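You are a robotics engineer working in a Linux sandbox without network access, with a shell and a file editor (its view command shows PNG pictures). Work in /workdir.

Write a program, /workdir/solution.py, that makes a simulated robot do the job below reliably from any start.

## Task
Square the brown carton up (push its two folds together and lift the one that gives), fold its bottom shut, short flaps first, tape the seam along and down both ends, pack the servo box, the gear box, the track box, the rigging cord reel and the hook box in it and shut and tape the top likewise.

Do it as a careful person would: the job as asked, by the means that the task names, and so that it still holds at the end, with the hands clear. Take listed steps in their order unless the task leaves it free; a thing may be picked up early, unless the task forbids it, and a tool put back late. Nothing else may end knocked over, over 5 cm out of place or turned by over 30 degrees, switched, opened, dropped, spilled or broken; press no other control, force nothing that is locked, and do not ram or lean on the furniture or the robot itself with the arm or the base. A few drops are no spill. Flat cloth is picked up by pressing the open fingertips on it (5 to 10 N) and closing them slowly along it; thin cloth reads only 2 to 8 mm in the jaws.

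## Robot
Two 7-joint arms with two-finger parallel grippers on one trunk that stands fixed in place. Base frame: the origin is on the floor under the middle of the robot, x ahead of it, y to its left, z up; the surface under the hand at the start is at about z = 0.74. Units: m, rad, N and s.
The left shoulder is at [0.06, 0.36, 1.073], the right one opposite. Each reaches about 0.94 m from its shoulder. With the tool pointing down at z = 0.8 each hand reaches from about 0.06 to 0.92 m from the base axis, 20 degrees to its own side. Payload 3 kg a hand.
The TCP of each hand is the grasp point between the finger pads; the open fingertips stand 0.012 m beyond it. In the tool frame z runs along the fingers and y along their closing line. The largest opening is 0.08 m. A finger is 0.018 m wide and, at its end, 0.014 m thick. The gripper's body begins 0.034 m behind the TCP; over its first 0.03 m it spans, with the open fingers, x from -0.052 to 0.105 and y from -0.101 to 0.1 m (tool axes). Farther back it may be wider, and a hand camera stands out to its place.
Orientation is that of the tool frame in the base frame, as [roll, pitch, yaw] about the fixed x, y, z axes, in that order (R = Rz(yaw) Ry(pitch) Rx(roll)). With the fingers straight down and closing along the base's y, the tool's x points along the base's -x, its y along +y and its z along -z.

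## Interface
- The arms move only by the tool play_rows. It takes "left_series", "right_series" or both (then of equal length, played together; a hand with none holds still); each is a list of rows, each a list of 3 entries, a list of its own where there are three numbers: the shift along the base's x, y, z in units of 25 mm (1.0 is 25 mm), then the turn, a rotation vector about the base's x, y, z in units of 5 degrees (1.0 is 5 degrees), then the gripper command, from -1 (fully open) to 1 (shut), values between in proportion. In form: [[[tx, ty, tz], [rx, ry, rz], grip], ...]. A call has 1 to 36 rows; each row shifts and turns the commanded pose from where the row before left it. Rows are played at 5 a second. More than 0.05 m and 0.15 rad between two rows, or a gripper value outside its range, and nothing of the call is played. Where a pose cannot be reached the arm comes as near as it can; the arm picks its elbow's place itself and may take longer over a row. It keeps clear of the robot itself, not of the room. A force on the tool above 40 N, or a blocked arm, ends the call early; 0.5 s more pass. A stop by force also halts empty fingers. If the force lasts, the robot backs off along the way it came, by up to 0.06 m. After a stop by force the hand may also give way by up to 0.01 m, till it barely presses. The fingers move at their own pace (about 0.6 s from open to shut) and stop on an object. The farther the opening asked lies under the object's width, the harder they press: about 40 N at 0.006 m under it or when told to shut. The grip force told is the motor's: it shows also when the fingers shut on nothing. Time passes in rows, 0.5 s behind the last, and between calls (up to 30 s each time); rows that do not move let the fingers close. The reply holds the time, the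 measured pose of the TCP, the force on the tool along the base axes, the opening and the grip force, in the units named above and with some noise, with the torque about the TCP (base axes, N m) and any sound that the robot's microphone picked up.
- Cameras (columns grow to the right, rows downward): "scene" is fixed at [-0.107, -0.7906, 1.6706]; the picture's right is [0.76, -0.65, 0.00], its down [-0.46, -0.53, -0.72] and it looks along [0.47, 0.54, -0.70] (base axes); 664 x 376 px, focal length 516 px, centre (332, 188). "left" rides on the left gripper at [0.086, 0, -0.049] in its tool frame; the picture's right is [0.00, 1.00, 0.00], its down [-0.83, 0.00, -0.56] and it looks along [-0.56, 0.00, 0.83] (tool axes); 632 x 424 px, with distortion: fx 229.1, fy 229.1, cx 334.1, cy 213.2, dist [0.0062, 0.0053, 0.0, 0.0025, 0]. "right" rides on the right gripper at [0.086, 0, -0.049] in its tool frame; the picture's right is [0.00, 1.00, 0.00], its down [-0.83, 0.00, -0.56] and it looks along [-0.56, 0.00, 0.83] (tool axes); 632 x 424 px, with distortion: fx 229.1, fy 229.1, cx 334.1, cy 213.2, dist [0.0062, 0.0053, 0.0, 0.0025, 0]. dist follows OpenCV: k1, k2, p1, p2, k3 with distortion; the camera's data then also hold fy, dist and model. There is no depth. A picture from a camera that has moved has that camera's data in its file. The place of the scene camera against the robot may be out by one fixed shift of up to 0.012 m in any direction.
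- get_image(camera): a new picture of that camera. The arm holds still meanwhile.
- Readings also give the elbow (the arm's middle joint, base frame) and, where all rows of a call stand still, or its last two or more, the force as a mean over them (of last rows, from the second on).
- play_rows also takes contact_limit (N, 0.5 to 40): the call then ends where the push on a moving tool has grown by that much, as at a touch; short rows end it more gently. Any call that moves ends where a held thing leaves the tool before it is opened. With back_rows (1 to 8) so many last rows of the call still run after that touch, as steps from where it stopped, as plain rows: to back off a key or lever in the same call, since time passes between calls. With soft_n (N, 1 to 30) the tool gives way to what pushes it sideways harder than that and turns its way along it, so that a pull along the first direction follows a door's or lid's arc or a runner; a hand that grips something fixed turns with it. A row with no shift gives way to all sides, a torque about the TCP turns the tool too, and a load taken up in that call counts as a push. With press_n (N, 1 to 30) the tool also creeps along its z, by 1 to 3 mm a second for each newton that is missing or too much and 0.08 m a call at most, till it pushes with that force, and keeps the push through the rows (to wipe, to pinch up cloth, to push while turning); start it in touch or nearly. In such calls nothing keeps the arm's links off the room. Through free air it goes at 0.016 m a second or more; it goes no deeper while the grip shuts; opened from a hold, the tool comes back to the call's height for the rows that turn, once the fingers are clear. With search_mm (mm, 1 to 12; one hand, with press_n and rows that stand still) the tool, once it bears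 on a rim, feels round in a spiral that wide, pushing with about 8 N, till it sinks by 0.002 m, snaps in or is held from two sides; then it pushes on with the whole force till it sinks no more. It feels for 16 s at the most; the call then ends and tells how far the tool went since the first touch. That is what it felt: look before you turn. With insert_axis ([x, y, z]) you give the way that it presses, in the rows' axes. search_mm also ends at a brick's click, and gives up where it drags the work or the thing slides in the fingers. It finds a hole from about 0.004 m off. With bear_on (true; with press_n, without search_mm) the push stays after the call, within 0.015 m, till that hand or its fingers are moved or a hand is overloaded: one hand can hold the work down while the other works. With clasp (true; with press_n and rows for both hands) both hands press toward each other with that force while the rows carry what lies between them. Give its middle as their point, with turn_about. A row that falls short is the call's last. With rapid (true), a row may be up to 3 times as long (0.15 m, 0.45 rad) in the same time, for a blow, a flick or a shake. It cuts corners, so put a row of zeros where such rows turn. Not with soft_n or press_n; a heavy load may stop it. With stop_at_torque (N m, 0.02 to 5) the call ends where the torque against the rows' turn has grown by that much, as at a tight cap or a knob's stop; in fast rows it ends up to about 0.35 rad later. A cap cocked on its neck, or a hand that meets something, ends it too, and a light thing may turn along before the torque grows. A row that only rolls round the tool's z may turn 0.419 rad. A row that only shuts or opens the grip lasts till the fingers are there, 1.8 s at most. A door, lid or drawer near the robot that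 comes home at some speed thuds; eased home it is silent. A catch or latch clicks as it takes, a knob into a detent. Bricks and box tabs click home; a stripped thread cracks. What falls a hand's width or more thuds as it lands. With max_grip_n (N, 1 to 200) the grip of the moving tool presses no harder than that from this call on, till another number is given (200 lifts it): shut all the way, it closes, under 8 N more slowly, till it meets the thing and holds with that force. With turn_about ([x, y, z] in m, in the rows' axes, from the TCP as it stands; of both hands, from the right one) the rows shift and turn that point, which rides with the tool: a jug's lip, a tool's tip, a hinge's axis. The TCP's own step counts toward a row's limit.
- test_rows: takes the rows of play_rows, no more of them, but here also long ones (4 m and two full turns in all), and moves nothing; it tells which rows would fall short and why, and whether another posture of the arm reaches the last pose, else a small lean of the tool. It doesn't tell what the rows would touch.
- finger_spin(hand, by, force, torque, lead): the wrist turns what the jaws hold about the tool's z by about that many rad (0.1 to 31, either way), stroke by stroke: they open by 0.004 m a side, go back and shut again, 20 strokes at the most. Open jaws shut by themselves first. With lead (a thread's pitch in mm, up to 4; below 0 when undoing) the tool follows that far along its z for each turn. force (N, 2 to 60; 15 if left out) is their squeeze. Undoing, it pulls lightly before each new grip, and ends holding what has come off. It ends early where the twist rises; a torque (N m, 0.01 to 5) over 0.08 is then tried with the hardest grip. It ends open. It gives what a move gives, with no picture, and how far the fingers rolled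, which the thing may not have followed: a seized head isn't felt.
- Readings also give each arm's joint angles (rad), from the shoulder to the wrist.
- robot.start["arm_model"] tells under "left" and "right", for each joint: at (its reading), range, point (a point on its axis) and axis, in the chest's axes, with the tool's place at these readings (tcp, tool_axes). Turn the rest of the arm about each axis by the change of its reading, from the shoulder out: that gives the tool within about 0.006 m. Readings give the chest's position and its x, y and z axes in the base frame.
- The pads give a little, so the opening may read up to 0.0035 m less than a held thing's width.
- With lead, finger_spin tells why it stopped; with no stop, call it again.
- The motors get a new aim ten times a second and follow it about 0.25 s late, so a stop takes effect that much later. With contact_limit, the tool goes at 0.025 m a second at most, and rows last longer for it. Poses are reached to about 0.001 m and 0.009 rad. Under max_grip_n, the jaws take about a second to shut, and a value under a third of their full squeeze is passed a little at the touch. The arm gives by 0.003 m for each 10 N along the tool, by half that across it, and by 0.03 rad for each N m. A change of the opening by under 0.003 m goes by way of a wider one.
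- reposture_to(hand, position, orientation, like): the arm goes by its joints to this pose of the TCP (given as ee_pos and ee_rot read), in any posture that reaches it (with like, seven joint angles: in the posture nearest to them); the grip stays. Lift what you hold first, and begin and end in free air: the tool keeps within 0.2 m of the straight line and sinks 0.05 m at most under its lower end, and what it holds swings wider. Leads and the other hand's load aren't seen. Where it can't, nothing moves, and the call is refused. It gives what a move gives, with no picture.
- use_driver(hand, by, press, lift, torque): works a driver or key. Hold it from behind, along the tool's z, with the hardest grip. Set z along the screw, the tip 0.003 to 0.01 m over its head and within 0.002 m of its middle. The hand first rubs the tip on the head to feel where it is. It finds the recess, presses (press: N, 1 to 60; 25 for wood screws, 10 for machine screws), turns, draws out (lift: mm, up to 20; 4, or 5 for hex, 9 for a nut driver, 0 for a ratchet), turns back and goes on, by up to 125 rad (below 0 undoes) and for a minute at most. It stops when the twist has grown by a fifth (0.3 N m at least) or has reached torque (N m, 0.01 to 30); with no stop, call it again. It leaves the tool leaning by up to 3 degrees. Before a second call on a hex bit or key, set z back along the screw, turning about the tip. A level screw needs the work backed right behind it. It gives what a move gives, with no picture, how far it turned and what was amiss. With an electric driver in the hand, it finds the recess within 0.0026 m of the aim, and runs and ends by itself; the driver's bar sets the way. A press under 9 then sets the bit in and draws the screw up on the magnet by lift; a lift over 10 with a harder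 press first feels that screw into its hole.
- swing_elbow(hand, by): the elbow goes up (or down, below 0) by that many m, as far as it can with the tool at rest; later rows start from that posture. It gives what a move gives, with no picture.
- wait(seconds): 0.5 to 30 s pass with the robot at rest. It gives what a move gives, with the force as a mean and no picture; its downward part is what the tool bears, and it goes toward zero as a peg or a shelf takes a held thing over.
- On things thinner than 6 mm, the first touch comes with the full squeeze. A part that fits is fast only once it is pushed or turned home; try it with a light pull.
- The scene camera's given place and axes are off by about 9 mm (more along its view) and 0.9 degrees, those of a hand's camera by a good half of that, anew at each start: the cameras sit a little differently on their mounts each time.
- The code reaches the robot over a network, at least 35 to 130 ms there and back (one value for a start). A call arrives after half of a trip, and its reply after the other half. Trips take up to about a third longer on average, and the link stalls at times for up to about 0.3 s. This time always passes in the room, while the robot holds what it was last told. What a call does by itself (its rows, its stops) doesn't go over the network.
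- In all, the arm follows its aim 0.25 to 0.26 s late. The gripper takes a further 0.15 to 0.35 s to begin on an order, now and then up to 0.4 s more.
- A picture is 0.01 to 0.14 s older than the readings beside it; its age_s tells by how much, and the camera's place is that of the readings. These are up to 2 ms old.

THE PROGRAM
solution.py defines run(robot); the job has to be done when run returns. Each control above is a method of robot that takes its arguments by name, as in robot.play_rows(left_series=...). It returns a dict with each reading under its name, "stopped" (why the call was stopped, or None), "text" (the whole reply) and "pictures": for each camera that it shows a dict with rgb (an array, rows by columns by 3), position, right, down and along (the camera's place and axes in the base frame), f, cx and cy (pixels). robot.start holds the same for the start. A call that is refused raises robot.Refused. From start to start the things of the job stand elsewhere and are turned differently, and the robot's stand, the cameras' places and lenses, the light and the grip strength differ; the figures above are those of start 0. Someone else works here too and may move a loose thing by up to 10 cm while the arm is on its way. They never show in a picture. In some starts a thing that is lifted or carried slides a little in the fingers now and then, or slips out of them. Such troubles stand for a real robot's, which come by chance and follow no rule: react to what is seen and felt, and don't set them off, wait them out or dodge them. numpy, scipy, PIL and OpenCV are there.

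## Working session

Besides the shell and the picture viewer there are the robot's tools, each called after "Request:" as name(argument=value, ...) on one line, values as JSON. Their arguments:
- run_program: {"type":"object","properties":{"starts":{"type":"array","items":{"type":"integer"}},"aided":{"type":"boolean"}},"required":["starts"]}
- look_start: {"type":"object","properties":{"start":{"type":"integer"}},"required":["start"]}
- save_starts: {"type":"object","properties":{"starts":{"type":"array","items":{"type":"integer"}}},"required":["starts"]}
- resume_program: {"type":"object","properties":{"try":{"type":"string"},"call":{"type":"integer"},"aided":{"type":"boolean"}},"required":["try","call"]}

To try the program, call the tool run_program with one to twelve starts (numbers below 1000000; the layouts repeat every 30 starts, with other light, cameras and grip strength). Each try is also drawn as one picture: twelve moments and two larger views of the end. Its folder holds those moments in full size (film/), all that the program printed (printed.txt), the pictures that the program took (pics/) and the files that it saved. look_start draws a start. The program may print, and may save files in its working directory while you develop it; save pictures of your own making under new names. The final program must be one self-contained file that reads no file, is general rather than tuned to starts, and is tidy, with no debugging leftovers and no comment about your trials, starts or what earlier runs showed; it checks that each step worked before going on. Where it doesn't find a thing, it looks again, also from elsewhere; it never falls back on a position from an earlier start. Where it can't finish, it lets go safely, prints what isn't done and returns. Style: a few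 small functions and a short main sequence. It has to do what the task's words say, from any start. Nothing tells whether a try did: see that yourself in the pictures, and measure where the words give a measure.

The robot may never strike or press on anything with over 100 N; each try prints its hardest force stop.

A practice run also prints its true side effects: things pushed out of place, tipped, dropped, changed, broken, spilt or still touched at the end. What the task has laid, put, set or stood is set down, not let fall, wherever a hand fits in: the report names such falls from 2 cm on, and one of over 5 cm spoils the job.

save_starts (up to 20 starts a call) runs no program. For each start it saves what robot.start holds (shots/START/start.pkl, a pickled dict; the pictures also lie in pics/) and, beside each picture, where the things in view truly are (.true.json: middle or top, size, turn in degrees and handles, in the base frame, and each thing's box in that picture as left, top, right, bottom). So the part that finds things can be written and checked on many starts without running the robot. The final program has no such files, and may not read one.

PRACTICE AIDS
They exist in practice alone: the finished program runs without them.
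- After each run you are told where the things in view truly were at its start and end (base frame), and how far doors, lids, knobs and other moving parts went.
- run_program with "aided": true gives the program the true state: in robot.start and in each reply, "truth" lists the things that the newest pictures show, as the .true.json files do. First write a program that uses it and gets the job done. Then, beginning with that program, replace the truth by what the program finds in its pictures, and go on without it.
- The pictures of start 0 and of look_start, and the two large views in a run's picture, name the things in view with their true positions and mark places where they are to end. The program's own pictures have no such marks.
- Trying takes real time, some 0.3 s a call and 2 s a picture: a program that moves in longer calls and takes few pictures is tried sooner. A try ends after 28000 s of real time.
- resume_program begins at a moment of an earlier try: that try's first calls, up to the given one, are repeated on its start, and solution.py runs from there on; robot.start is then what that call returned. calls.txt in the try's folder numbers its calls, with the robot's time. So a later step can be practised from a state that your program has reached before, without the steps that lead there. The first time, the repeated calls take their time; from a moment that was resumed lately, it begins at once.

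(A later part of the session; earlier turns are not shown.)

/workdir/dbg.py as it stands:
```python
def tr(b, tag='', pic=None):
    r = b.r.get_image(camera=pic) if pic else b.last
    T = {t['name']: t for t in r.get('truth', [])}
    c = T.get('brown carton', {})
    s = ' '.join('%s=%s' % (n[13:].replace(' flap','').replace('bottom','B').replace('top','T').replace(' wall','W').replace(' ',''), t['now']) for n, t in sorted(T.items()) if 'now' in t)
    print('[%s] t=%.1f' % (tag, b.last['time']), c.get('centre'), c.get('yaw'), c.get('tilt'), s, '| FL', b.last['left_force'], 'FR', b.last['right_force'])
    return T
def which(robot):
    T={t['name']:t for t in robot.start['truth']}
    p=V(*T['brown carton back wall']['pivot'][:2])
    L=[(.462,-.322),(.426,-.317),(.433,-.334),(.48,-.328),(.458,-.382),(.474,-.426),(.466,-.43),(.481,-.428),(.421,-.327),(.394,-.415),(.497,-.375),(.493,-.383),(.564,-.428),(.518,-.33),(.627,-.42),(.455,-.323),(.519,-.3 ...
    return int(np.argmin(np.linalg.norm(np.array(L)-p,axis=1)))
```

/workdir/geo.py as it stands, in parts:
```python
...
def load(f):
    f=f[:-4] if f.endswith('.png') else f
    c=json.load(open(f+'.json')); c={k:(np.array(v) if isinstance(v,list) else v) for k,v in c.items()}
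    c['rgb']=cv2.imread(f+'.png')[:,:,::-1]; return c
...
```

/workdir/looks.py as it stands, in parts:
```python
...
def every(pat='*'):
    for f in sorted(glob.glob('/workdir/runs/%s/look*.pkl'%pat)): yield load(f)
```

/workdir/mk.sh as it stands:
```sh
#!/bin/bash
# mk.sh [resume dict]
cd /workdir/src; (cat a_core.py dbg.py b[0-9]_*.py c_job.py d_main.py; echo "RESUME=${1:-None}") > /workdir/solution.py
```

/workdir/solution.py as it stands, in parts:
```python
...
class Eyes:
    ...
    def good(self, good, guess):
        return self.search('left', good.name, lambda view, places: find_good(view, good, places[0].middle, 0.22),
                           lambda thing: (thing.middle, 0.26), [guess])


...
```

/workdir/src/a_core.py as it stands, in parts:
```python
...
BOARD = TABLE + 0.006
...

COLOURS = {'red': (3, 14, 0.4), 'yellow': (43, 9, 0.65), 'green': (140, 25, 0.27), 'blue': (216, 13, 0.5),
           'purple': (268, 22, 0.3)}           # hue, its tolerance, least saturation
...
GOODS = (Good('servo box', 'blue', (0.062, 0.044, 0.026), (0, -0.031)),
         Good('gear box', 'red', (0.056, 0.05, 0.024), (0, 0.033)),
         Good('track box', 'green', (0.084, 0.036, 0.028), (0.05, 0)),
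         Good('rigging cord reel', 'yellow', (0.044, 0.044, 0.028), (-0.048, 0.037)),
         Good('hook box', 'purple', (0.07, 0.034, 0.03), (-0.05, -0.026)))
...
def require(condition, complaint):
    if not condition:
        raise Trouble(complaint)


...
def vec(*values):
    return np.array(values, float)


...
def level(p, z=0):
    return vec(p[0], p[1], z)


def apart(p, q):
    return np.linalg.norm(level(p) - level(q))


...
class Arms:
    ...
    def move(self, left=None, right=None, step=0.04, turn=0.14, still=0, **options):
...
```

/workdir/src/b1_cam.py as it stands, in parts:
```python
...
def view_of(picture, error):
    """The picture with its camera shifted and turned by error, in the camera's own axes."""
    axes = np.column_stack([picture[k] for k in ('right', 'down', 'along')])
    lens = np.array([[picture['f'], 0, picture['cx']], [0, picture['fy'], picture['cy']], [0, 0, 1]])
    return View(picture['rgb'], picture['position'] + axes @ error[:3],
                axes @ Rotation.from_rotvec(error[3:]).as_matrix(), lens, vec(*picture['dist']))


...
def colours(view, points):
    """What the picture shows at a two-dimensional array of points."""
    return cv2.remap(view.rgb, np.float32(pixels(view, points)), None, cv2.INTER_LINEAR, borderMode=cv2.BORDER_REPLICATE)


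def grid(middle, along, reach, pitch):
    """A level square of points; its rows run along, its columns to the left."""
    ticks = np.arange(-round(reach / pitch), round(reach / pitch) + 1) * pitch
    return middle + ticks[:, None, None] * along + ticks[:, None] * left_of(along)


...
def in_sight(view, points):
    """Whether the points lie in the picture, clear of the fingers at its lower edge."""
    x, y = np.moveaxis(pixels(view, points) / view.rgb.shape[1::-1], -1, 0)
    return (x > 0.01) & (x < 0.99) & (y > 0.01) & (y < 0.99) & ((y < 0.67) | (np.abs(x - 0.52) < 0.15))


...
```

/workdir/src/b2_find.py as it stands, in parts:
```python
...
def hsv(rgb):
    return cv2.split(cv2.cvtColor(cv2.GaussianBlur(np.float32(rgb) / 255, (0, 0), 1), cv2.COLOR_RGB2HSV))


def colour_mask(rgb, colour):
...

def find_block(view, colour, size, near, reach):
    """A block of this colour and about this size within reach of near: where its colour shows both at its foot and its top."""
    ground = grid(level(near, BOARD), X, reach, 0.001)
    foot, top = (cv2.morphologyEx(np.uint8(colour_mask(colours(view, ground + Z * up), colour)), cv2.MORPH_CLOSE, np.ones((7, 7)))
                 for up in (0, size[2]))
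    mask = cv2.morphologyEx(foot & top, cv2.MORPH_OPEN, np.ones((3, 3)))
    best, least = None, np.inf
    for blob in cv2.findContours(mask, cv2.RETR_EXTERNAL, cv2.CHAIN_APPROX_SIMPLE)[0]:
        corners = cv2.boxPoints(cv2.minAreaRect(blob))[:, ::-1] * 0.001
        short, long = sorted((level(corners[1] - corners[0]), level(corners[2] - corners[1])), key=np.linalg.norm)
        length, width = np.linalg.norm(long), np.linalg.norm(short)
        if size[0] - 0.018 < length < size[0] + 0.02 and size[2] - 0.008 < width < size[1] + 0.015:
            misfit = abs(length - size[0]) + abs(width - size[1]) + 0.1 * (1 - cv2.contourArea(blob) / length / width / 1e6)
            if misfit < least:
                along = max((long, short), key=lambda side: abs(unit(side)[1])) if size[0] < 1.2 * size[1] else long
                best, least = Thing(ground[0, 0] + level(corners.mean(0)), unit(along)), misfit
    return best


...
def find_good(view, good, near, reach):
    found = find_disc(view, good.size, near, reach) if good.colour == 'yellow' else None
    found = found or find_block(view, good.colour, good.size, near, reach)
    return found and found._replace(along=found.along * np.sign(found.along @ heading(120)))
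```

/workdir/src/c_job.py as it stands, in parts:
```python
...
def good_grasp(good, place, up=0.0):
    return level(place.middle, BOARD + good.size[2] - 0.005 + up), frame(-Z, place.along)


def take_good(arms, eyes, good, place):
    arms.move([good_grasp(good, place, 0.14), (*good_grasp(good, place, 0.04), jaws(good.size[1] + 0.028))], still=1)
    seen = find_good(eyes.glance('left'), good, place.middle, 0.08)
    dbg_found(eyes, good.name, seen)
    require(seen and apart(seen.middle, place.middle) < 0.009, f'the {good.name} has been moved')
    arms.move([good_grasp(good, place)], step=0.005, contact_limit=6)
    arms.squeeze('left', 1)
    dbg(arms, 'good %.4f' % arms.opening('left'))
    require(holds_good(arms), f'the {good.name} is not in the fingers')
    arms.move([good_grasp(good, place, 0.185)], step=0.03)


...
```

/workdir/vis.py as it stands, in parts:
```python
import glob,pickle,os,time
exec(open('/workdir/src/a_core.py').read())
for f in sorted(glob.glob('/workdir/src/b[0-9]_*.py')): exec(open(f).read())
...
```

```bash
cd /workdir && cat src/d_main.py src/dbg.py sm.py; nproc; ls runs | tail -12
```

```text
# ---------------------------------------------------------------- the job

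class Job:
    """The steps of the job; each looks at what came of it and tries again where it has to."""

    def __init__(self, robot):
        self.arms = Arms(robot)
        self.eyes = Eyes(self.arms)
        self.mishaps = Trouble, robot.Refused
        self.carton = self.foot = self.spot = self.board = self.gun = self.gun_home = None

    def attempt(self, act, *arguments):
        try:
            act(*arguments)
            return True
        except self.mishaps as mishap:
            print('Mishap:', mishap)
            dbg(self.arms, 'MISHAP %s' % mishap, True)
            self.arms.retreat()
            return False

    def survey(self):
        """The leaflet stands behind the middle of the work place: it tells where to look for the rest and where there is room."""
        self.arms.park()
        for hand, y in zip(HANDS, (0.1, -0.12)):
            require(any(self.attempt(self.eyes.calibrate, hand, vec(x, y, TABLE)) for x in (0.5, 0.44, 0.56)),
                    f'the {hand} camera cannot be set')
            self.arms.park(hand)
        foot = self.foot = self.eyes.outlined('leaflet', 'white', LEAFLET, Thing(vec(0.73, -0.2, TABLE), X)).middle
        self.spot = vec(np.clip(0.485, foot[0] - 0.255, foot[0] - 0.17), foot[1] + 0.045, TABLE)
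        self.gun = Thing(foot + vec(-0.19, -0.29, 0.035), X)
        self.board = Thing(level(foot + vec(-0.21, 0.315, 0), BOARD), Y)
        self.carton = self.eyes.carton('right', Carton(foot + vec(-0.19, 0.085, 0), Y, 'flat'))

    def change(self, act, state, middle=None, along=None):
        """Has act bring the carton into this state, at this place if one is given."""
        for _ in range(3):
            before = self.carton
            goal = Carton(before.middle if middle is None else middle, before.along if along is None else along, state)
            self.arms.park()
            smooth = self.attempt(act, self.arms, before, goal)
            self.arms.park()
            self.carton = self.eyes.carton('right', *((goal, before) if smooth else (before, goal)))
            if self.carton.state == state and (smooth or act in (square_up, upturn, turn_over)):
                return
        raise Trouble(f'three tries at making the carton "{state}" went wrong')

    def shift(self, place, along):
        for _ in range(3):
            if apart(self.carton.middle, place) > 0.015 or self.carton.along @ along < cosd(6):
                self.change(slide, self.carton.state, level(place, self.carton.middle[2]), along)

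    def erect(self):
        self.change(square_up, 'tube', self.carton.middle - self.carton.along * 0.11)
        self.change(upturn, 'open', level(self.spot, UPTURNED), Y)

    def taping_place(self):
        """Far enough out, and turned far enough, for the right arm not to be cramped at the carton's near end."""
        room = np.interp(self.carton.middle[2], [UPRIGHT, UPTURNED], [0.166, 0.148])
        place = vec(np.clip(0.53, self.spot[0], self.foot[0] - room), self.spot[1] + 0.005, TABLE)
        return place, heading(np.interp(place[1], [-0.225, -0.085], [29, 37]))

    def fold(self):
        self.shift(self.spot, Y)
        self.change(fold_short_flaps, 'half')
        self.shift(*self.taping_place())
        self.change(fold_long_flaps, 'roof')

    def use_gun(self, arms, carton, goal):
        try:
            if not holds_gun(arms):
                self.gun = self.eyes.outlined('tape gun', 'red', GUN, self.gun)
                take_gun(arms, self.eyes, self.gun)
                self.gun_home = self.gun_home or self.gun
                lift_gun(arms, self.gun)
            carton = self.eyes.carton('left', carton)
            require(holds_gun(arms), 'the tape gun has slipped')
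            tape_seam(arms, carton)
        finally:
            if return_gun(arms, self.gun_home):
                self.gun, self.gun_home = self.gun_home, None

    def tape(self):
        self.change(self.use_gun, 'taped')

    def fetch(self, good):
        place = self.eyes.good(good, self.board)
        lacking = room_lacking(place, self.carton)
        crowded = 0 < lacking < 0.13
        if crowded:
            self.shift(self.carton.middle - Y * (lacking + 0.02), X)
            self.arms.park()
        try:
            take_good(self.arms, self.eyes, good, place)
            if crowded:
                self.shift(self.spot, X)
                self.arms.park()
            put_in(self.arms, good, self.carton)
        except self.mishaps:
            put_back(self.arms, good, place)
            raise

    def pack(self):
        self.change(turn_over, 'open', level(self.spot, UPRIGHT), X)
        waiting, tried = list(GOODS), []
        while waiting:
            good = min(waiting, key=lambda good: tried.count(good) // 2)
            require(tried.count(good) < 4, 'left out: ' + ', '.join(good.name for good in waiting))
            tried.append(good)
            self.shift(self.spot, X)
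            self.arms.park('right')
            released, before = self.attempt(self.fetch, good), self.carton
            self.carton = self.eyes.carton('left', before)
            seen = find_good(self.eyes.view, good, self.carton.middle, 0.11)
            dbg_log('INSIDE', good.name, released, seen and seen.middle - self.carton.middle)
            if seen or released and apart(before.middle, self.carton.middle) < 0.015:
                waiting.remove(good)


def run(robot):
    job = Job(robot)
    steps = [('finding the carton', job.survey), ('squaring it up', job.erect), ('folding its bottom', job.fold),
             ('taping its bottom', job.tape), ('packing it', job.pack), ('folding its top', job.fold),
             ('taping its top', job.tape)]
    steps = dbg_steps(job, steps)
    while steps and job.attempt(steps[0][1]):
        steps.pop(0)
    job.arms.park()
    print('Not done: ' + ', '.join(name for name, _ in steps) if steps else 'The carton is packed and taped.')
import pickle
np.set_printoptions(precision=4, suppress=True, linewidth=160)
_log=open('log.txt','w'); _trace=open('trace.pkl','wb'); _S=dict(seen={},heard=0)
def log(*a): print(*a,file=_log,flush=True)
def truth(r): return {t['name'].replace('brown carton ',''): t for t in r.get('truth', [])}
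def flaps(T): return ' '.join('%s=%.0f'%(n[0]+n.split()[1][0].upper(),t['now']) for n,t in sorted(T.items()) if 'now' in t and abs(t['now'])>3 and abs(t['now']-90)>1.5)
def dbg_things(arms,T):
    for n,t in T.items():
        if 'now' in t or 'centre' not in t: continue
        c=vec(*t['centre']); near=min(np.linalg.norm(arms.pose(h)[0]-c) for h in HANDS)<(.24 if n=='brown carton' else .09)
        old=_S['seen'].get(n); _S['seen'][n]=c,near
        if old and np.linalg.norm(c-old[0])>.008 and not near and not old[1]: log('  MOVED t=%.0f'%arms.now['time'],n,old[0],c)
def dbg_move(arms,joints=False):
    _S['sounds']=(_S.get('sounds','')+''.join(l for l in arms.now['text'].splitlines() if l.startswith('heard')))[-80:]
    pickle.dump({k:v for k,v in arms.now.items() if k not in('pictures',)},_trace); _trace.flush()
    dbg_things(arms,truth(arms.now))
    if arms.now['left_elbow'][1]>_S.get('wall',.6)-.12: log('  ELBOW t=%.0f'%arms.now['time'],arms.now['left_elbow'])
    if joints: log('  posture t=%.0f'%arms.now['time'],*(np.round(arms.now[h+'_joint angles'][:3],2) for h in HANDS))
    extra=[l[:200] for l in arms.now['text'].split('\n') if not l.startswith(('time','left_','right_','chest','left joints','right joints','stops so','heard: rip'))]
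    if extra or arms.now['stopped']: log('  TXT t=%.0f'%arms.now['time'],extra)
def dbg(arms,tag,show=False):
    T=truth(arms.now); c=T.get('brown carton',{})
    log('[%s] t=%.0f'%(tag,arms.now['time']),c.get('centre',''),c.get('yaw',''),c.get('tilt',''),flaps(T) if show else T.get('right wall',{}).get('now',''),'L',arms.force('left').round(0),'R',arms.force('right').round(0))
def dbg_frame(top,ahead,side): _S['top'],_S['F']=top,np.column_stack([ahead,side,Z])
def dbg_tape(arms,tag):
    F=_S['F']; h=_S.pop('sounds','')
    log('   ',tag,((roller_at(arms.pose('right'))-_S['top'])@F*1000).round(1),'F',(arms.force('right')@F+Z*4.2).round(0),'T %.2f'%(arms.torque('right')@F[:,1]),arms.opening('right'),h.replace('heard:',''))
def true_pose(T,kind,c0,u0):
    if kind in CARTON:
        t=T['brown carton']; u=heading(t['yaw']); c=vec(*t['centre'])
        if kind=='tube' and 'back wall' in T: c=vec(*T['back wall']['centre'])*.7+c*.3
        if kind not in('flat','tube'):
            if 'inside' in T: c=vec(*T['inside']['top'])
            else: c=min((c+s*np.cross(Z,u)*.0715 for s in(1,-1)),key=lambda q:np.linalg.norm((q-c0)[:2]))
    else:
        t=T[{'tape gun':'red tape gun'}.get(kind,kind)]; u=heading(t['yaw']); c=vec(*t['centre'])
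        if 'reel' in kind: u=u0
        if kind=='leaflet': u=np.cross(u*np.sign(u[1]),Z); c=c-u*.0965
    return c,u*np.sign(u@u0)
dbg_log=log
_S['scores']=[]; _S['n']=0
def dbg_score(*a): _S['scores'].append(' '.join(x if isinstance(x,str) else '%.2f'%x for x in a if x is not False))
def dbg_picture(eyes,hand,reply):
    _S['T']=truth(reply); dbg_things(eyes.arms,_S['T']); _S['n']+=1; _S['scores'].clear(); _S['hand']=hand
    pickle.dump(dict(kind='',hand=hand,T=_S['T'],error=eyes.errors.get(hand),time=eyes.arms.now['time'],tool=eyes.arms.pose(hand),pic={k:(cv2.imencode('.png',v)[1] if k=='rgb' else v) for k,v in reply['pictures'][hand].items()}),open('look%02d.pkl'%_S['n'],'wb'))
def dbg_found(eyes,name,found):
    e=''; kind=getattr(found,'state',name)
    if found and name=='leaflet': _S['wall']=found.middle[1]+.815
    if found:
        try: c,u=true_pose(_S['T'],kind,*found[:2]); e='err %.1f %.1f %.1f'%((found.middle-c)@u*1000,(found.middle-c)@left_of(u)*1000,bearing(rot(Z,-bearing(u))@found.along))
        except KeyError: pass
    log('LOOK%d t=%.0f'%(_S['n'],eyes.arms.now['time']),_S['hand'][0],kind,found and '%.3f %.3f %.0f'%(*found.middle[:2],bearing(found.along)),e,'|',', '.join(_S['scores']),flaps(_S['T']) if kind in('tube','half','roof','taped') else '')
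def dbg_steps(job,steps):
    if not RESUME: return steps
    job.eyes.errors={h:vec(*e)/1000 for h,e in zip(HANDS,RESUME['cal'])}; job.foot=foot=vec(*RESUME['foot'],TABLE)
    job.spot=vec(np.clip(0.485,foot[0]-0.255,foot[0]-0.17),foot[1]+0.045,TABLE); job.gun=Thing(foot+vec(-0.19,-0.29,0.035),X); job.board=Thing(level(foot+vec(-0.21,0.315,0),BOARD),Y)
    x,y,z,a,state=RESUME['carton']; job.arms.park(); job.carton=job.eyes.carton('right',Carton(vec(x,y,z),heading(a),state))
    return steps[RESUME['step']:]


import sys,glob,re
for d in sorted(glob.glob('/workdir/runs/%s*'%sys.argv[1])):
    L=open(d+'/log.txt').read().splitlines(); print('==',d.split('/')[-1],open(d+'/calls.txt').read().splitlines()[-1])
    errs=[]; tape=[]
    for l in L:
        m=re.match(r'LOOK(\d+) t=(\d+) (\w) (.*?) (None|[\d.]+ -?[\d.]+ -?\d+) (err (\S+) (\S+) (\S+))? ?\|(.*)',l)
        if m:
            if m[5]=='None' or (m[6] and max(abs(float(m[7])),abs(float(m[8])),abs(float(m[9])))>(7 if m[4]=='tape gun' else 4.5)): print('  ',l[:130])
        elif re.match(r'\s+(rise|bear|far|top|corner|lean|away)',l):
            w=l.split(); p=re.search(r'\[(.*?)\]',l)[1].split(); snd=''.join(x[0] for x in re.findall('rip|snap',l))
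            tape.append({'rise':'d%.0f'%-float(p[2]),'bear':'F'+w[1],'top':'top%.0f/%.0f'%(float(p[0]),float(p[2])),'lean':' '.join(w[:4])}.get(w[0],w[0])+(snd and '!'+snd))
            if w[0]=='away': print('   ',' '.join(tape)); tape=[]
        elif 'MISHAP' in l or 'ELBOW' in l or ('MOVED' in l and not re.search(r'0\.7[56]\d*\s*\] \[.*0\.7[56]',l)) or 'TXT' in l and not re.search(r"\['heard: (snap|thud)'\]|row 19 \(right",l) or l.startswith('INSIDE') and 'None' in l: print('  ',l[:190])
    if tape: print('   ',' '.join(tape))
2
049_start9
050_start9
051_start24
052_start24
053_start24
054_start24
054_start28
055_start12
055_start20
055_start24
055_start3
056_start3
```

```bash
cd /workdir && cat lm.py && ls runs/055_start24 | head -60 && grep -n "INSIDE" runs/055_start*/log.txt
```

```text
import sys,looks,cv2,numpy as np
run,cols,sc=sys.argv[1],int(sys.argv[2]),float(sys.argv[3]); L=list(looks.every(run)); ims=[]
for i in map(int,sys.argv[4:]):
    d=L[i-1]; im=cv2.resize(np.ascontiguousarray(d['pic']['rgb'][::-1,::-1,::-1]),None,fx=sc,fy=sc,interpolation=cv2.INTER_AREA); cv2.putText(im,'%d %s %s'%(i,d['kind'],d['hand']),(5,im.shape[0]-6),0,.5,(255,255,255),1); ims.append(im)
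while len(ims)%cols: ims.append(ims[0]*0)
cv2.imwrite('v/a.png',np.vstack([np.hstack(ims[i:i+cols]) for i in range(0,len(ims),cols)]))
calls.txt
film
film.png
log.txt
look01.pkl
look02.pkl
look03.pkl
look04.pkl
look05.pkl
look06.pkl
look07.pkl
look08.pkl
look09.pkl
look10.pkl
look11.pkl
look12.pkl
look13.pkl
look14.pkl
look15.pkl
look16.pkl
look17.pkl
look18.pkl
look19.pkl
look20.pkl
look21.pkl
look22.pkl
look23.pkl
look24.pkl
look25.pkl
look26.pkl
look27.pkl
look28.pkl
look29.pkl
look30.pkl
look31.pkl
look32.pkl
look33.pkl
look34.pkl
look35.pkl
look36.pkl
look37.pkl
look38.pkl
look39.pkl
look40.pkl
look41.pkl
look42.pkl
look43.pkl
look44.pkl
look45.pkl
look46.pkl
look47.pkl
look48.pkl
look49.pkl
look50.pkl
look51.pkl
look52.pkl
look53.pkl
look54.pkl
look55.pkl
look56.pkl
runs/055_start12/log.txt:79:INSIDE servo box True [ 0.0005 -0.0305 -0.0415]
runs/055_start12/log.txt:86:INSIDE gear box True [ 0.0103  0.0309 -0.0415]
runs/055_start12/log.txt:93:INSIDE track box True [ 0.057  -0.001  -0.0415]
runs/055_start12/log.txt:100:INSIDE rigging cord reel True [-0.0482  0.038  -0.0135]
runs/055_start12/log.txt:106:INSIDE hook box False None
runs/055_start12/log.txt:113:INSIDE hook box True [-0.05   -0.0295 -0.0415]
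runs/055_start20/log.txt:75:INSIDE servo box True [ 0.0025 -0.0315 -0.0415]
runs/055_start20/log.txt:82:INSIDE gear box True [ 0.01    0.0305 -0.0415]
runs/055_start20/log.txt:89:INSIDE track box True [ 0.0555 -0.0025 -0.0415]
runs/055_start20/log.txt:96:INSIDE rigging cord reel True [-0.0455  0.0386 -0.0135]
runs/055_start20/log.txt:103:INSIDE hook box True [-0.0485 -0.0275 -0.0415]
runs/055_start24/log.txt:117:INSIDE servo box True None
runs/055_start24/log.txt:124:INSIDE gear box True [-0.      0.0305 -0.0415]
runs/055_start24/log.txt:131:INSIDE track box True [ 0.0523 -0.0015 -0.0415]
runs/055_start24/log.txt:137:INSIDE rigging cord reel True [-0.0775  0.0435 -0.0415]
runs/055_start24/log.txt:144:INSIDE hook box True [-0.0494 -0.0265 -0.0415]
runs/055_start3/log.txt:77:INSIDE servo box True None
runs/055_start3/log.txt:84:INSIDE gear box True [ 0.0005  0.0305 -0.0415]
runs/055_start3/log.txt:91:INSIDE track box True [ 0.054  -0.001  -0.0415]
runs/055_start3/log.txt:97:INSIDE rigging cord reel True [-0.078   0.044  -0.0415]
runs/055_start3/log.txt:104:INSIDE hook box True [-0.047  -0.0245 -0.0415]
```

```bash
cd /workdir && cat looks.py; python3 lm.py '055_start24' 2 1 29 32 && cp v/a.png v/a1.png; python3 lm.py '055_start3' 2 1 25 28; python3 -c "
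import cv2,numpy as np
cv2.imwrite('v/a.png',np.vstack([cv2.imread('v/a1.png'),cv2.imread('v/a.png')]))"
```

```text
import pickle,glob,cv2,numpy as np
def load(f):
    d=pickle.load(open(f,'rb')); d['pic']['rgb']=cv2.imdecode(d['pic']['rgb'],1); d['file']=f; return d
def every(pat='*'):
    for f in sorted(glob.glob('/workdir/runs/%s/look*.pkl'%pat)): yield load(f)
```

View /workdir/v/a.png

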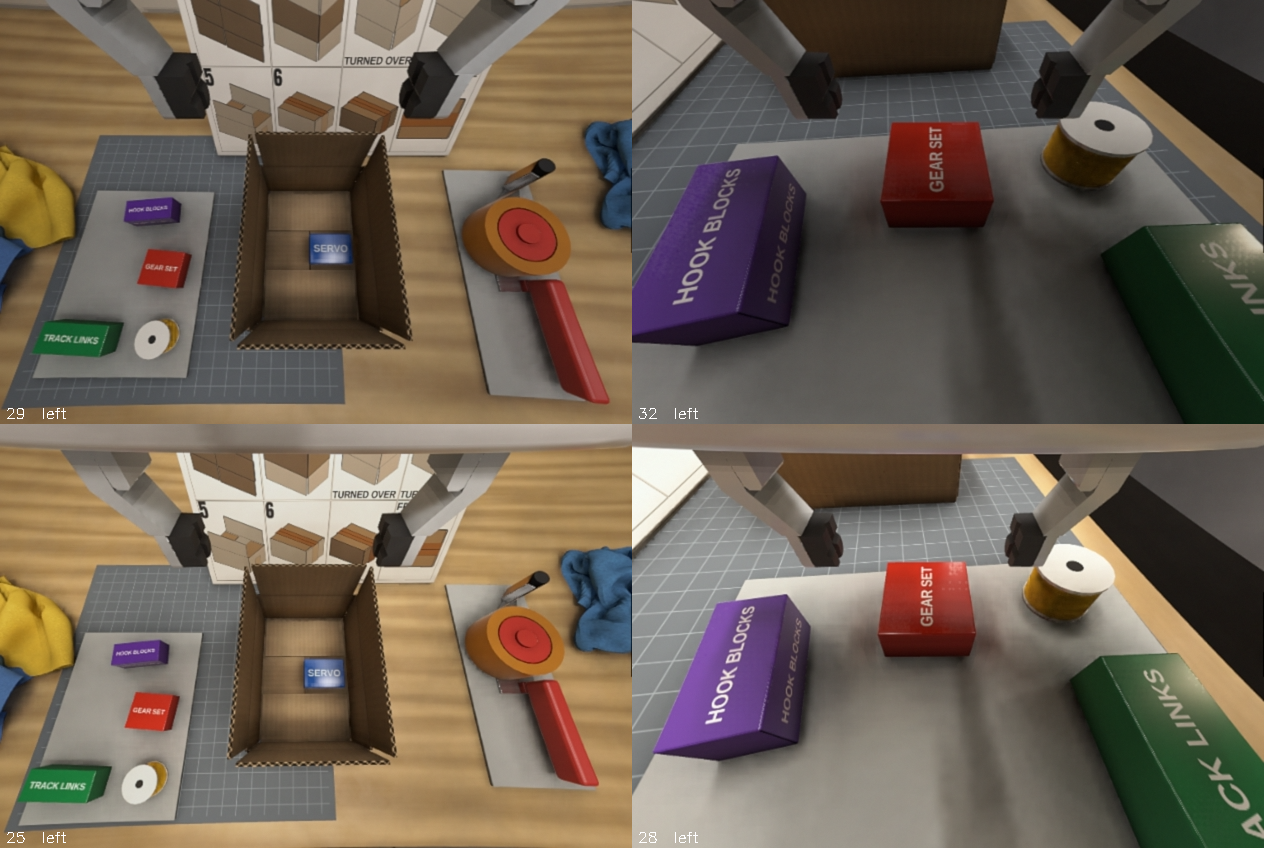

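```bash
cd /workdir && cat > t_in.py <<'E'
import sys,re,glob,looks,cv2,numpy as np
src=''.join(open('src/'+f).read() for f in('a_core.py','b1_cam.py','b2_find.py','b3_eyes.py'))
def dbg_score(*a):pass
exec(src)
ims=[]
for run,i in(('055_start24',29),('055_start3',25),('054_start28',25)):
    d=looks.load('runs/%s/look%02d.pkl'%(run,i)); v=view_of(d['pic'],d['error']); c=vec(*d['T']['servo box']['centre']); size=GOODS[0].size
    g=grid(level(c,BOARD),X,0.06,0.001)
    row=[]
    for up in(0,size[2]):
        col=colours(v,g+Z*up); row+=[col[...,::-1],np.dstack([colour_mask(col,'blue')*255]*3).astype(np.uint8)]
    h,s,val=hsv(col); print(run,c,h[40:80:4,60].round(),s[40:80:4,60].round(2),val[40:80:4,60].round(2))
    ims.append(np.hstack(row))
cv2.imwrite('v/a.png',cv2.resize(np.vstack(ims),None,fx=2,fy=2))
E
python3 t_in.py
```

```text
055_start24 [ 0.48  -0.16   0.757] [231. 230. 228. 227. 227. 224. 224. 224. 224. 224.] [0.11 0.12 0.15 0.18 0.12 0.14 0.24 0.37 0.39 0.41] [0.77 0.76 0.73 0.65 0.66 0.61 0.59 0.55 0.55 0.54]
055_start3 [ 0.479 -0.164  0.757] [230. 227. 227. 227. 223. 220. 218. 223. 224. 224.] [0.16 0.13 0.12 0.16 0.16 0.11 0.14 0.29 0.31 0.32] [0.73 0.87 0.88 0.82 0.76 0.78 0.79 0.67 0.69 0.69]
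054_start28 [ 0.484 -0.124  0.757] [224. 223. 224. 223. 220. 218. 220. 221. 222. 222.] [0.27 0.29 0.3  0.31 0.2  0.12 0.21 0.43 0.47 0.47] [0.62 0.69 0.66 0.63 0.67 0.69 0.63 0.54 0.54 0.54]
```

View /workdir/v/a.png

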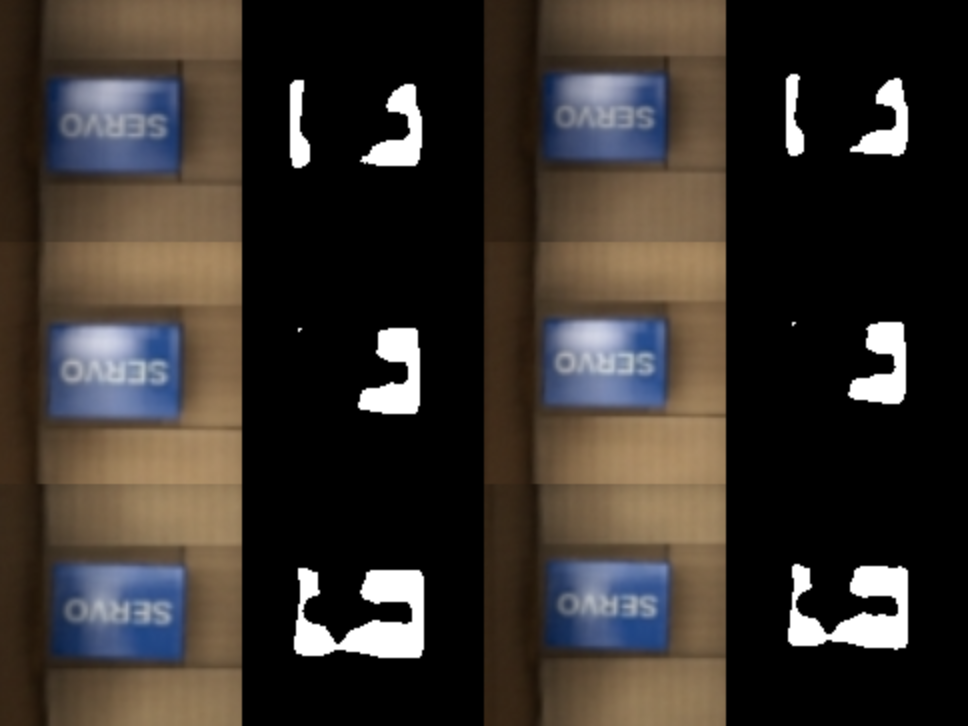

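```bash
cd /workdir && cat > t_in.py <<'E'
import sys,re,glob,looks,cv2,numpy as np
src=''.join(open('src/'+f).read() for f in('a_core.py','b1_cam.py','b2_find.py','b3_eyes.py'))
def dbg_score(*a):pass
L=[d for d in looks.every('*') if d['hand']=='left' and d['error'] is not None]
print(len(L))
for k,blue in((7,.5),(15,.5),(25,.5),(25,.42),(15,.42)):
    exec(src.replace('np.ones((7, 7))','np.ones((%d, %d))'%(k,k)).replace('(216, 13, 0.5)','(216, 13, %f)'%blue))
    res={g.name:[] for g in GOODS}; miss=[]
    for d in L:
        v=view_of(d['pic'],d['error'])
        for g in GOODS:
            t=d['T'].get(g.name)
            if not t or 'centre' not in t: continue
            c=vec(*t['centre'])
            if c[2]>.775 or apart(c,v.position)>.13 or not in_sight(v,c[None]+[[.03,0,0],[-.03,0,0],[0,.03,0],[0,-.03,0]]).all(): continue
            if any(abs(x.get('now',0))>35 and 'top' in n for n,x in d['T'].items()): continue
            f=find_good(v,g,c,.1)
            e=apart(f.middle,c)*1000 if f else np.nan
            res[g.name].append(e)
            if not e<6: miss.append('%s/%s:%s:%.0f'%(d['file'].split('/')[-2][:3]+d['file'].split('/')[-2][9:],d['file'][-6:-4],g.colour[0],e))
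    print(k,blue,{n[:4]:(len(e),int(np.isnan(e).sum()),round(float(np.nanmean(e)),2),round(float(np.nanmax(e)),1)) for n,e in res.items()}); print('   ',' '.join(miss)[:900])
E
time python3 t_in.py
```

```text
Traceback (most recent call last):
  File "/workdir/t_in.py", line 4, in <module>
    L=[d for d in looks.every('*') if d['hand']=='left' and d['error'] is not None]
                                                            ~^^^^^^^^^
KeyError: 'error'

real	0m0.338s
user	0m0.277s
sys	0m0.027s
```

```bash
cd /workdir && sed -i "s/d\['error'\] is not None/d.get('error') is not None/" t_in.py && time python3 t_in.py
```

```text
177
7 0.5 {'serv': (48, 13, 1.69, 2.9), 'gear': (65, 5, 3.44, 13.6), 'trac': (65, 0, 1.58, 4.6), 'rigg': (80, 0, 1.01, 2.0), 'hook': (35, 3, 1.89, 4.5)}
    04722/23:r:12 04722/29:r:nan 04722/33:r:nan 04722/37:r:nan 04722/41:r:nan 04722/45:r:nan 05428/23:r:7 05428/25:b:nan 05428/27:p:nan 05428/32:b:nan 05428/36:b:nan 05428/44:b:nan 05512/23:r:13 05512/29:r:10 05512/33:r:11 05512/37:r:13 05512/41:r:10 05512/45:r:10 05520/23:r:14 05520/28:p:nan 05520/29:r:9 05520/33:r:13 05520/37:r:13 05520/41:r:13 05524/29:b:nan 05524/32:p:nan 05524/33:b:nan 05524/37:b:nan 05524/41:b:nan 05524/45:b:nan 0553/23:r:12 0553/25:b:nan 0553/33:b:nan 0553/37:b:nan 0553/41:b:nan
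15 0.5 {'serv': (48, 9, 1.76, 2.9), 'gear': (65, 5, 3.3, 13.5), 'trac': (65, 0, 1.57, 4.6), 'rigg': (80, 0, 1.01, 2.0), 'hook': (35, 3, 1.88, 4.5)}
    04722/23:r:12 04722/29:r:nan 04722/33:r:nan 04722/37:r:nan 04722/41:r:nan 04722/45:r:nan 05428/27:p:nan 05512/23:r:13 05512/29:r:10 05512/33:r:11 05512/37:r:12 05512/41:r:10 05512/45:r:10 05520/23:r:13 05520/28:p:nan 05520/29:r:8 05520/33:r:13 05520/37:r:13 05520/41:r:13 05524/29:b:nan 05524/32:p:nan 05524/33:b:nan 05524/37:b:nan 05524/41:b:nan 05524/45:b:nan 0553/23:r:12 0553/25:b:nan 0553/33:b:nan 0553/37:b:nan 0553/41:b:nan
25 0.5 {'serv': (48, 6, 1.69, 2.9), 'gear': (65, 5, 1.41, 10.1), 'trac': (65, 0, 1.51, 4.0), 'rigg': (80, 0, 1.01, 2.0), 'hook': (35, 3, 1.88, 4.5)}
    04722/29:r:nan 04722/33:r:nan 04722/37:r:nan 04722/41:r:nan 04722/45:r:nan 05428/27:p:nan 05512/33:r:8 05512/37:r:10 05520/28:p:nan 05524/29:b:nan 05524/32:p:nan 05524/41:b:nan 05524/45:b:nan 0553/25:b:nan 0553/33:b:nan 0553/41:b:nan
25 0.42 {'serv': (48, 0, 1.65, 3.6), 'gear': (65, 5, 1.41, 10.1), 'trac': (65, 0, 1.51, 4.0), 'rigg': (80, 0, 1.01, 2.0), 'hook': (35, 3, 1.88, 4.5)}
    04722/29:r:nan 04722/33:r:nan 04722/37:r:nan 04722/41:r:nan 04722/45:r:nan 05428/27:p:nan 05512/33:r:8 05512/37:r:10 05520/28:p:nan 05524/32:p:nan
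15 0.42 {'serv': (48, 0, 1.65, 3.6), 'gear': (65, 5, 3.3, 13.5), 'trac': (65, 0, 1.57, 4.6), 'rigg': (80, 0, 1.01, 2.0), 'hook': (35, 3, 1.88, 4.5)}
    04722/23:r:12 04722/29:r:nan 04722/33:r:nan 04722/37:r:nan 04722/41:r:nan 04722/45:r:nan 05428/27:p:nan 05512/23:r:13 05512/29:r:10 05512/33:r:11 05512/37:r:12 05512/41:r:10 05512/45:r:10 05520/23:r:13 05520/28:p:nan 05520/29:r:8 05520/33:r:13 05520/37:r:13 05520/41:r:13 05524/32:p:nan 0553/23:r:12
real	0m14.479s
user	0m10.388s
sys	0m2.614s
```

```bash
cd /workdir && cat > t_in2.py <<'E'
import sys,re,glob,looks,cv2,numpy as np
src=''.join(open('src/'+f).read() for f in('a_core.py','b1_cam.py','b2_find.py','b3_eyes.py'))
def dbg_score(*a):pass
exec(src)
ims=[]
for run,i,k in(('047_start22',23,1),('047_start22',29,1),('055_start12',37,1),('055_start20',23,1)):
    d=looks.load('runs/%s/look%02d.pkl'%(run,i)); v=view_of(d['pic'],d['error']); G=GOODS[k]; c=vec(*d['T'][G.name]['centre']); size=G.size
    g=grid(level(c,BOARD),X,0.06,0.001)
    row=[]
    for up in(0,size[2]):
        col=colours(v,g+Z*up); row+=[col[...,::-1],np.dstack([colour_mask(col,G.colour)*255]*3).astype(np.uint8)]
    h,s,val=hsv(col); print(run,c,h[40:80:4,50].round(),s[40:80:4,50].round(2),val[40:80:4,50].round(2))
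    ims.append(np.hstack(row))
cv2.imwrite('v/a.png',cv2.resize(np.vstack(ims),None,fx=2,fy=2))
E
python3 t_in2.py; grep -n "gear box" runs/055_start12/log.txt runs/055_start20/log.txt runs/047_start22/log.txt
```

```text
047_start22 [0.605 0.045 0.758] [341. 305. 325. 347. 351. 351. 356. 358. 359.   0.] [0.19 0.07 0.11 0.26 0.29 0.2  0.35 0.48 0.52 0.56] [0.9  0.91 0.91 0.88 0.86 0.88 0.85 0.83 0.83 0.82]
047_start22 [ 0.538 -0.15   0.756] [202. 207. 267. 326. 335. 337. 347. 350. 351. 353.] [0.05 0.06 0.06 0.13 0.14 0.12 0.23 0.31 0.35 0.37] [1.   1.   0.98 0.93 0.92 0.94 0.89 0.88 0.86 0.84]
055_start12 [ 0.539 -0.197  0.756] [310. 348. 355. 359.   0.   1.   0.   1.   1.   2.] [0.02 0.09 0.16 0.19 0.16 0.17 0.29 0.37 0.4  0.44] [0.86 0.85 0.85 0.84 0.85 0.86 0.82 0.82 0.81 0.8 ]
055_start20 [ 0.607 -0.012  0.758] [186. 180. 176.   7.   5.   5.   5.   5.   5.   5.] [0.01 0.02 0.01 0.11 0.15 0.13 0.28 0.41 0.46 0.5 ] [0.99 1.   0.99 0.97 0.96 0.97 0.97 0.97 0.97 0.97]
runs/055_start12/log.txt:80:LOOK26 t=462 l gear box 0.605 -0.004 85 err 0.9 -0.1 0.2 |  
runs/055_start12/log.txt:81:LOOK27 t=463 l gear box 0.605 -0.004 85 err 0.7 -0.1 0.2 |  
runs/055_start12/log.txt:82:LOOK28 t=467 l gear box 0.605 -0.005 85 err 0.3 0.4 0.2 |  
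runs/055_start12/log.txt:86:INSIDE gear box True [ 0.0103  0.0309 -0.0415]
runs/055_start12/log.txt:116:  MOVED t=608 gear box [ 0.539 -0.197  0.756] [ 0.511 -0.229  0.756]
runs/055_start12/log.txt:128:  MOVED t=688 gear box [ 0.512 -0.228  0.756] [ 0.524 -0.195  0.756]
runs/055_start20/log.txt:76:LOOK26 t=458 l gear box 0.608 -0.012 88 err 0.1 -1.2 0.0 |  
runs/055_start20/log.txt:77:LOOK27 t=460 l gear box 0.608 -0.012 88 err 0.1 -1.5 0.2 |  
runs/055_start20/log.txt:78:LOOK28 t=463 l gear box 0.608 -0.012 88 err -0.5 -0.6 -0.0 |  
runs/055_start20/log.txt:82:INSIDE gear box True [ 0.01    0.0305 -0.0415]
runs/055_start20/log.txt:106:  MOVED t=584 gear box [ 0.549 -0.196  0.756] [ 0.517 -0.227  0.756]
runs/055_start20/log.txt:116:  MOVED t=661 gear box [ 0.517 -0.229  0.755] [ 0.532 -0.196  0.756]
runs/047_start22/log.txt:77:LOOK26 t=520 l gear box 0.608 0.045 85 err 0.5 -2.6 0.4 |  
runs/047_start22/log.txt:78:LOOK27 t=522 l gear box 0.607 0.046 85 err 0.8 -1.8 0.2 |  
runs/047_start22/log.txt:79:LOOK28 t=526 l gear box 0.606 0.044 85 err -0.5 -1.3 -0.2 |  
runs/047_start22/log.txt:83:INSIDE gear box True None
runs/047_start22/log.txt:114:  MOVED t=679 gear box [ 0.538 -0.149  0.756] [ 0.504 -0.186  0.756]
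runs/047_start22/log.txt:124:  MOVED t=768 gear box [ 0.503 -0.186  0.755] [ 0.525 -0.139  0.755]
```

View /workdir/v/a.png

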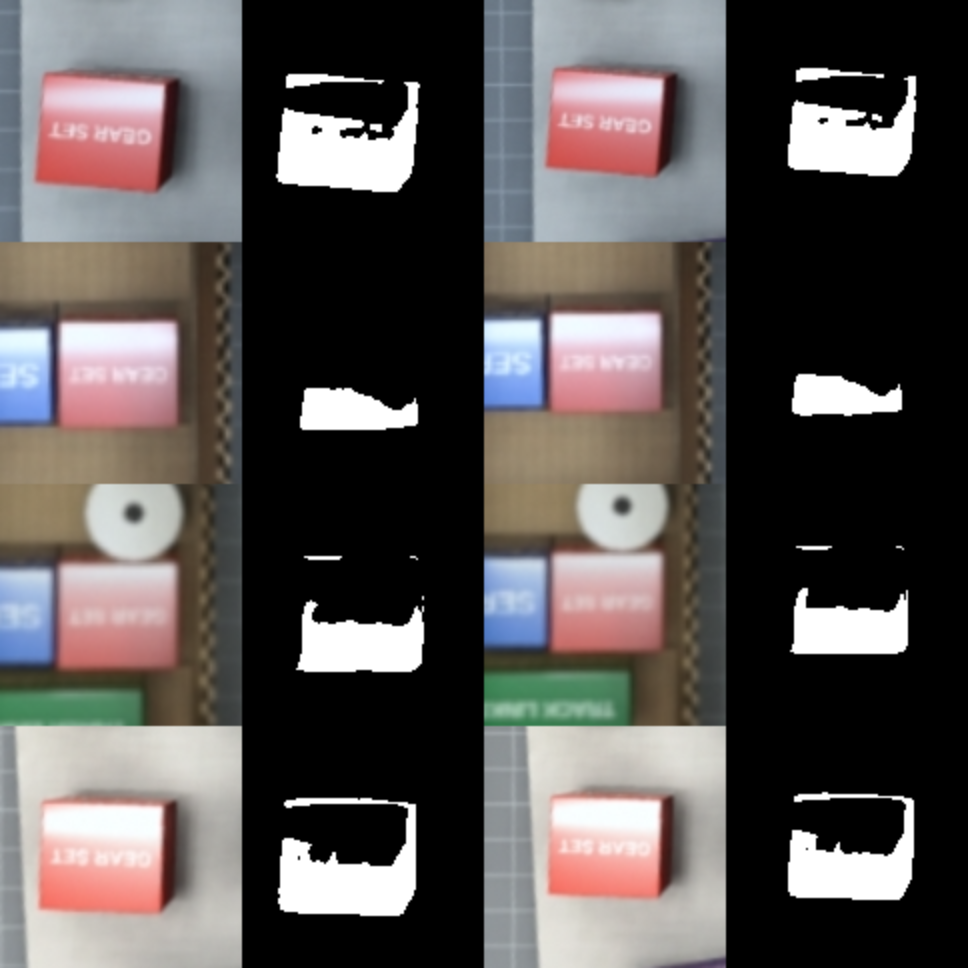

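```bash
cd /workdir && cat > t_in3.py <<'E'
import sys,re,glob,looks,cv2,numpy as np,json
from PIL import Image
src=''.join(open('src/'+f).read() for f in('a_core.py','b1_cam.py','b2_find.py','b3_eyes.py'))
exec(src)
out=[]
files=[(f,np.array(Image.open(f).convert('RGB'))) for f in sorted(glob.glob('shots/*/pics/*left.png'))]+[(d['file'],d['pic']['rgb']) for d in looks.every('*') if d['hand']=='left']
for f,rgb in files:
    h,s,v=hsv(rgb); g=s*np.maximum(1,v/.45); m=(np.abs(h-216)<13)&(v>.07)&(g>.1)
    if m.sum()>20000: out.append((round(float(np.percentile(g[m],50)),2),round(float(np.percentile(g[m],75)),2),f))
out.sort(); print(len(files),len(out)); print(*out[-14:],sep='\n')
E
python3 t_in3.py
```

```text
358 109
(0.59, 0.64, '/workdir/runs/055_start20/look22.pkl')
(0.6, 0.63, '/workdir/runs/055_start20/look30.pkl')
(0.6, 0.64, '/workdir/runs/055_start3/look39.pkl')
(0.6, 0.65, '/workdir/runs/055_start12/look22.pkl')
(0.6, 0.66, '/workdir/runs/055_start20/look23.pkl')
(0.61, 0.64, '/workdir/runs/055_start12/look30.pkl')
(0.61, 0.65, '/workdir/runs/055_start12/look42.pkl')
(0.61, 0.73, '/workdir/runs/046_start14/look01.pkl')
(0.65, 0.69, '/workdir/runs/055_start12/look38.pkl')
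(0.65, 0.7, '/workdir/runs/046_start12/look01.pkl')
(0.65, 0.7, '/workdir/runs/055_start12/look01.pkl')
(0.65, 0.71, '/workdir/runs/046_start20/look01.pkl')
(0.65, 0.71, '/workdir/runs/055_start20/look01.pkl')
(0.67, 0.84, '/workdir/runs/046_start14/look17.pkl')
```

```bash
cd /workdir && python3 lm.py '055_start12' 2 1 22 38 && cp v/a.png v/a1.png; python3 lm.py '046_start14' 2 1 1 17; python3 -c "
import cv2,numpy as np
cv2.imwrite('v/a.png',np.vstack([cv2.imread('v/a1.png'),cv2.imread('v/a.png')]))"
```

```text
(no output)
```

View /workdir/v/a.png

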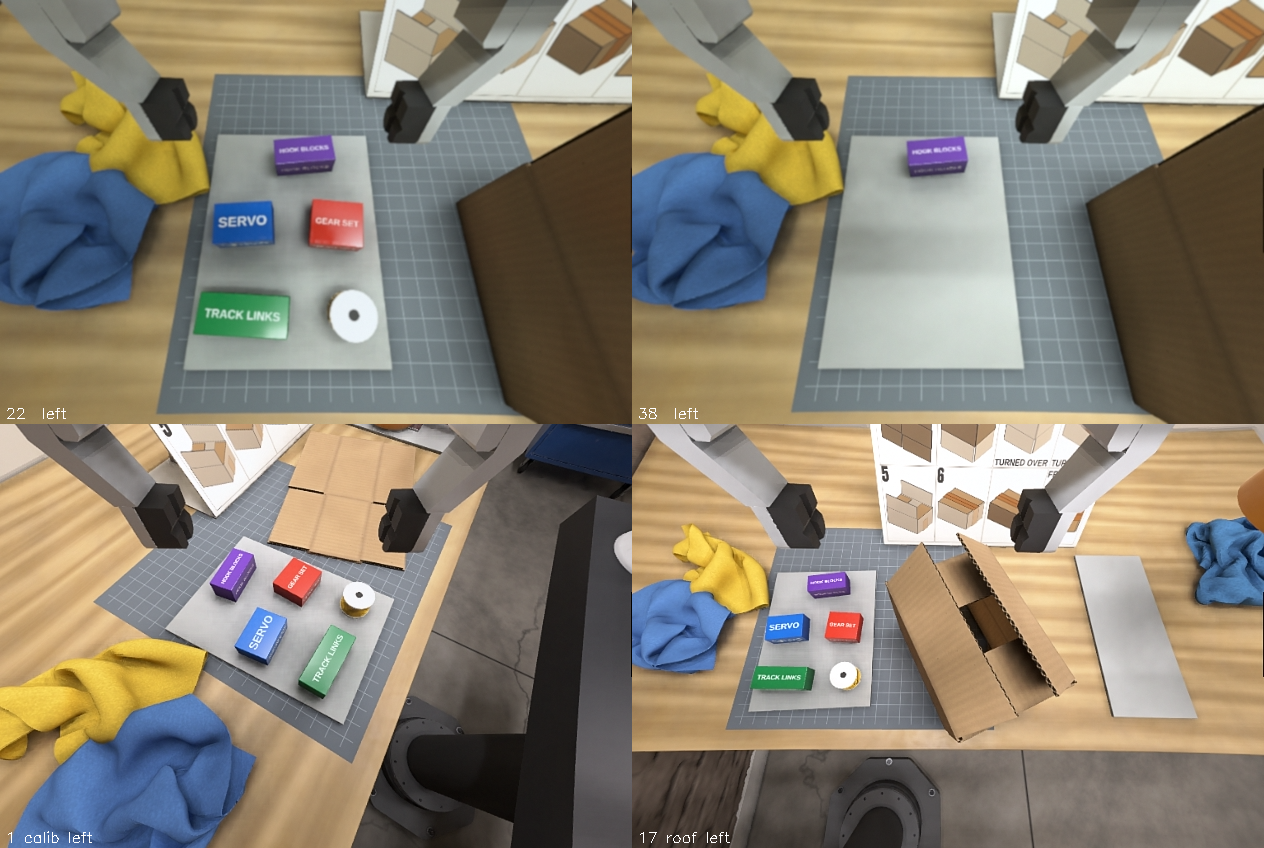

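```bash
cd /workdir && cat > t_in3.py <<'E'
import sys,re,glob,looks,cv2,numpy as np,json
from PIL import Image
src=''.join(open('src/'+f).read() for f in('a_core.py','b1_cam.py','b2_find.py','b3_eyes.py'))
exec(src)
out=[]
files=[(f,np.array(Image.open(f).convert('RGB'))) for f in sorted(glob.glob('shots/*/pics/*left.png'))]+[(d['file'],d['pic']['rgb']) for d in looks.every('*') if d['hand']=='left']
for f,rgb in files:
    h,s,v=hsv(rgb); g=s*np.maximum(1,v/.45); m=(np.abs(h-216)<13)&(v>.07)&(g>.08)&(g<.48)
    if m.sum()>8000: out.append((round(float(np.percentile(g[m],50)),2),round(float(np.percentile(g[m],80)),2),f))
out.sort(); print(len(files),len(out)); print(*out[-10:],sep='\n')
E
python3 t_in3.py
```

```text
358 54
(0.2, 0.23, '/workdir/runs/047_start22/look30.pkl')
(0.2, 0.23, '/workdir/runs/047_start22/look36.pkl')
(0.2, 0.24, '/workdir/runs/047_start22/look28.pkl')
(0.2, 0.24, '/workdir/runs/047_start22/look31.pkl')
(0.2, 0.24, '/workdir/runs/047_start22/look35.pkl')
(0.2, 0.25, '/workdir/runs/047_start22/look24.pkl')
(0.21, 0.24, '/workdir/runs/047_start22/look38.pkl')
(0.45, 0.47, 'shots/19/pics/000_left.png')
(0.45, 0.47, 'shots/27/pics/000_left.png')
(0.47, 0.48, '/workdir/runs/040_start8/look13.pkl')
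```

```bash
cd /workdir && python3 - <<'E'
import re
p='src/b2_find.py'; s=open(p).read()
old=s[s.index("def find_block"):s.index("        corners = cv2.boxPoints")]
new='''def blobs(layers, bridge):
    """The outlines of what shows in both layers, with gaps from glare and lettering bridged."""
    a, b = (cv2.morphologyEx(np.uint8(layer), cv2.MORPH_CLOSE, np.ones((bridge, bridge))) for layer in layers)
    return cv2.findContours(cv2.morphologyEx(a & b, cv2.MORPH_OPEN, np.ones((3, 3))), cv2.RETR_EXTERNAL, cv2.CHAIN_APPROX_SIMPLE)[0]


def find_block(view, colour, size, near, reach):
    """A block of this colour and about this size within reach of near: where its colour shows both at its foot and its top."""
    ground = grid(level(near, BOARD), X, reach, 0.001)
    layers = [colour_mask(colours(view, ground + Z * up), colour) for up in (0, size[2])]
    best, least = None, np.inf
    for blob in (*blobs(layers, 7), *blobs(layers, 25)):
'''
open(p,'w').write(s.replace(old,new))
p='src/a_core.py'; s=open(p).read(); open(p,'w').write(s.replace('(216, 13, 0.5)','(216, 13, 0.42)'))
p='src/c_job.py'; s=open(p).read()
s=s.replace("""    require(seen and apart(seen.middle, place.middle) < 0.009, f'the {good.name} has been moved')
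    arms.move([good_grasp(good, place)], step=0.005, contact_limit=6)
""","""    require(seen and apart(seen.middle, place.middle) < 0.016, f'the {good.name} has been moved')
    place = place._replace(middle=(place.middle + seen.middle) / 2)
    arms.move([good_grasp(good, place, 0.028), good_grasp(good, place)], step=0.005, contact_limit=6)
""")
open(p,'w').write(s)
E
sed -i 's/for k,blue in.*/for k,blue in((7,.42),):/' t_in.py; python3 t_in.py; ./mk.sh; python3 -m pyflakes solution.py 2>&1 | head
```

```text
177
7 0.42 {'serv': (48, 0, 1.65, 3.6), 'gear': (65, 5, 2.01, 13.5), 'trac': (65, 0, 1.51, 4.0), 'rigg': (80, 0, 1.01, 2.0), 'hook': (35, 3, 1.88, 4.5)}
    04722/29:r:nan 04722/33:r:nan 04722/37:r:nan 04722/41:r:nan 04722/45:r:nan 05428/27:p:nan 05512/33:r:8 05512/37:r:13 05520/28:p:nan 05520/33:r:13 05520/37:r:13 05520/41:r:13 05524/32:p:nan
python3.13: No module named pyflakes
```

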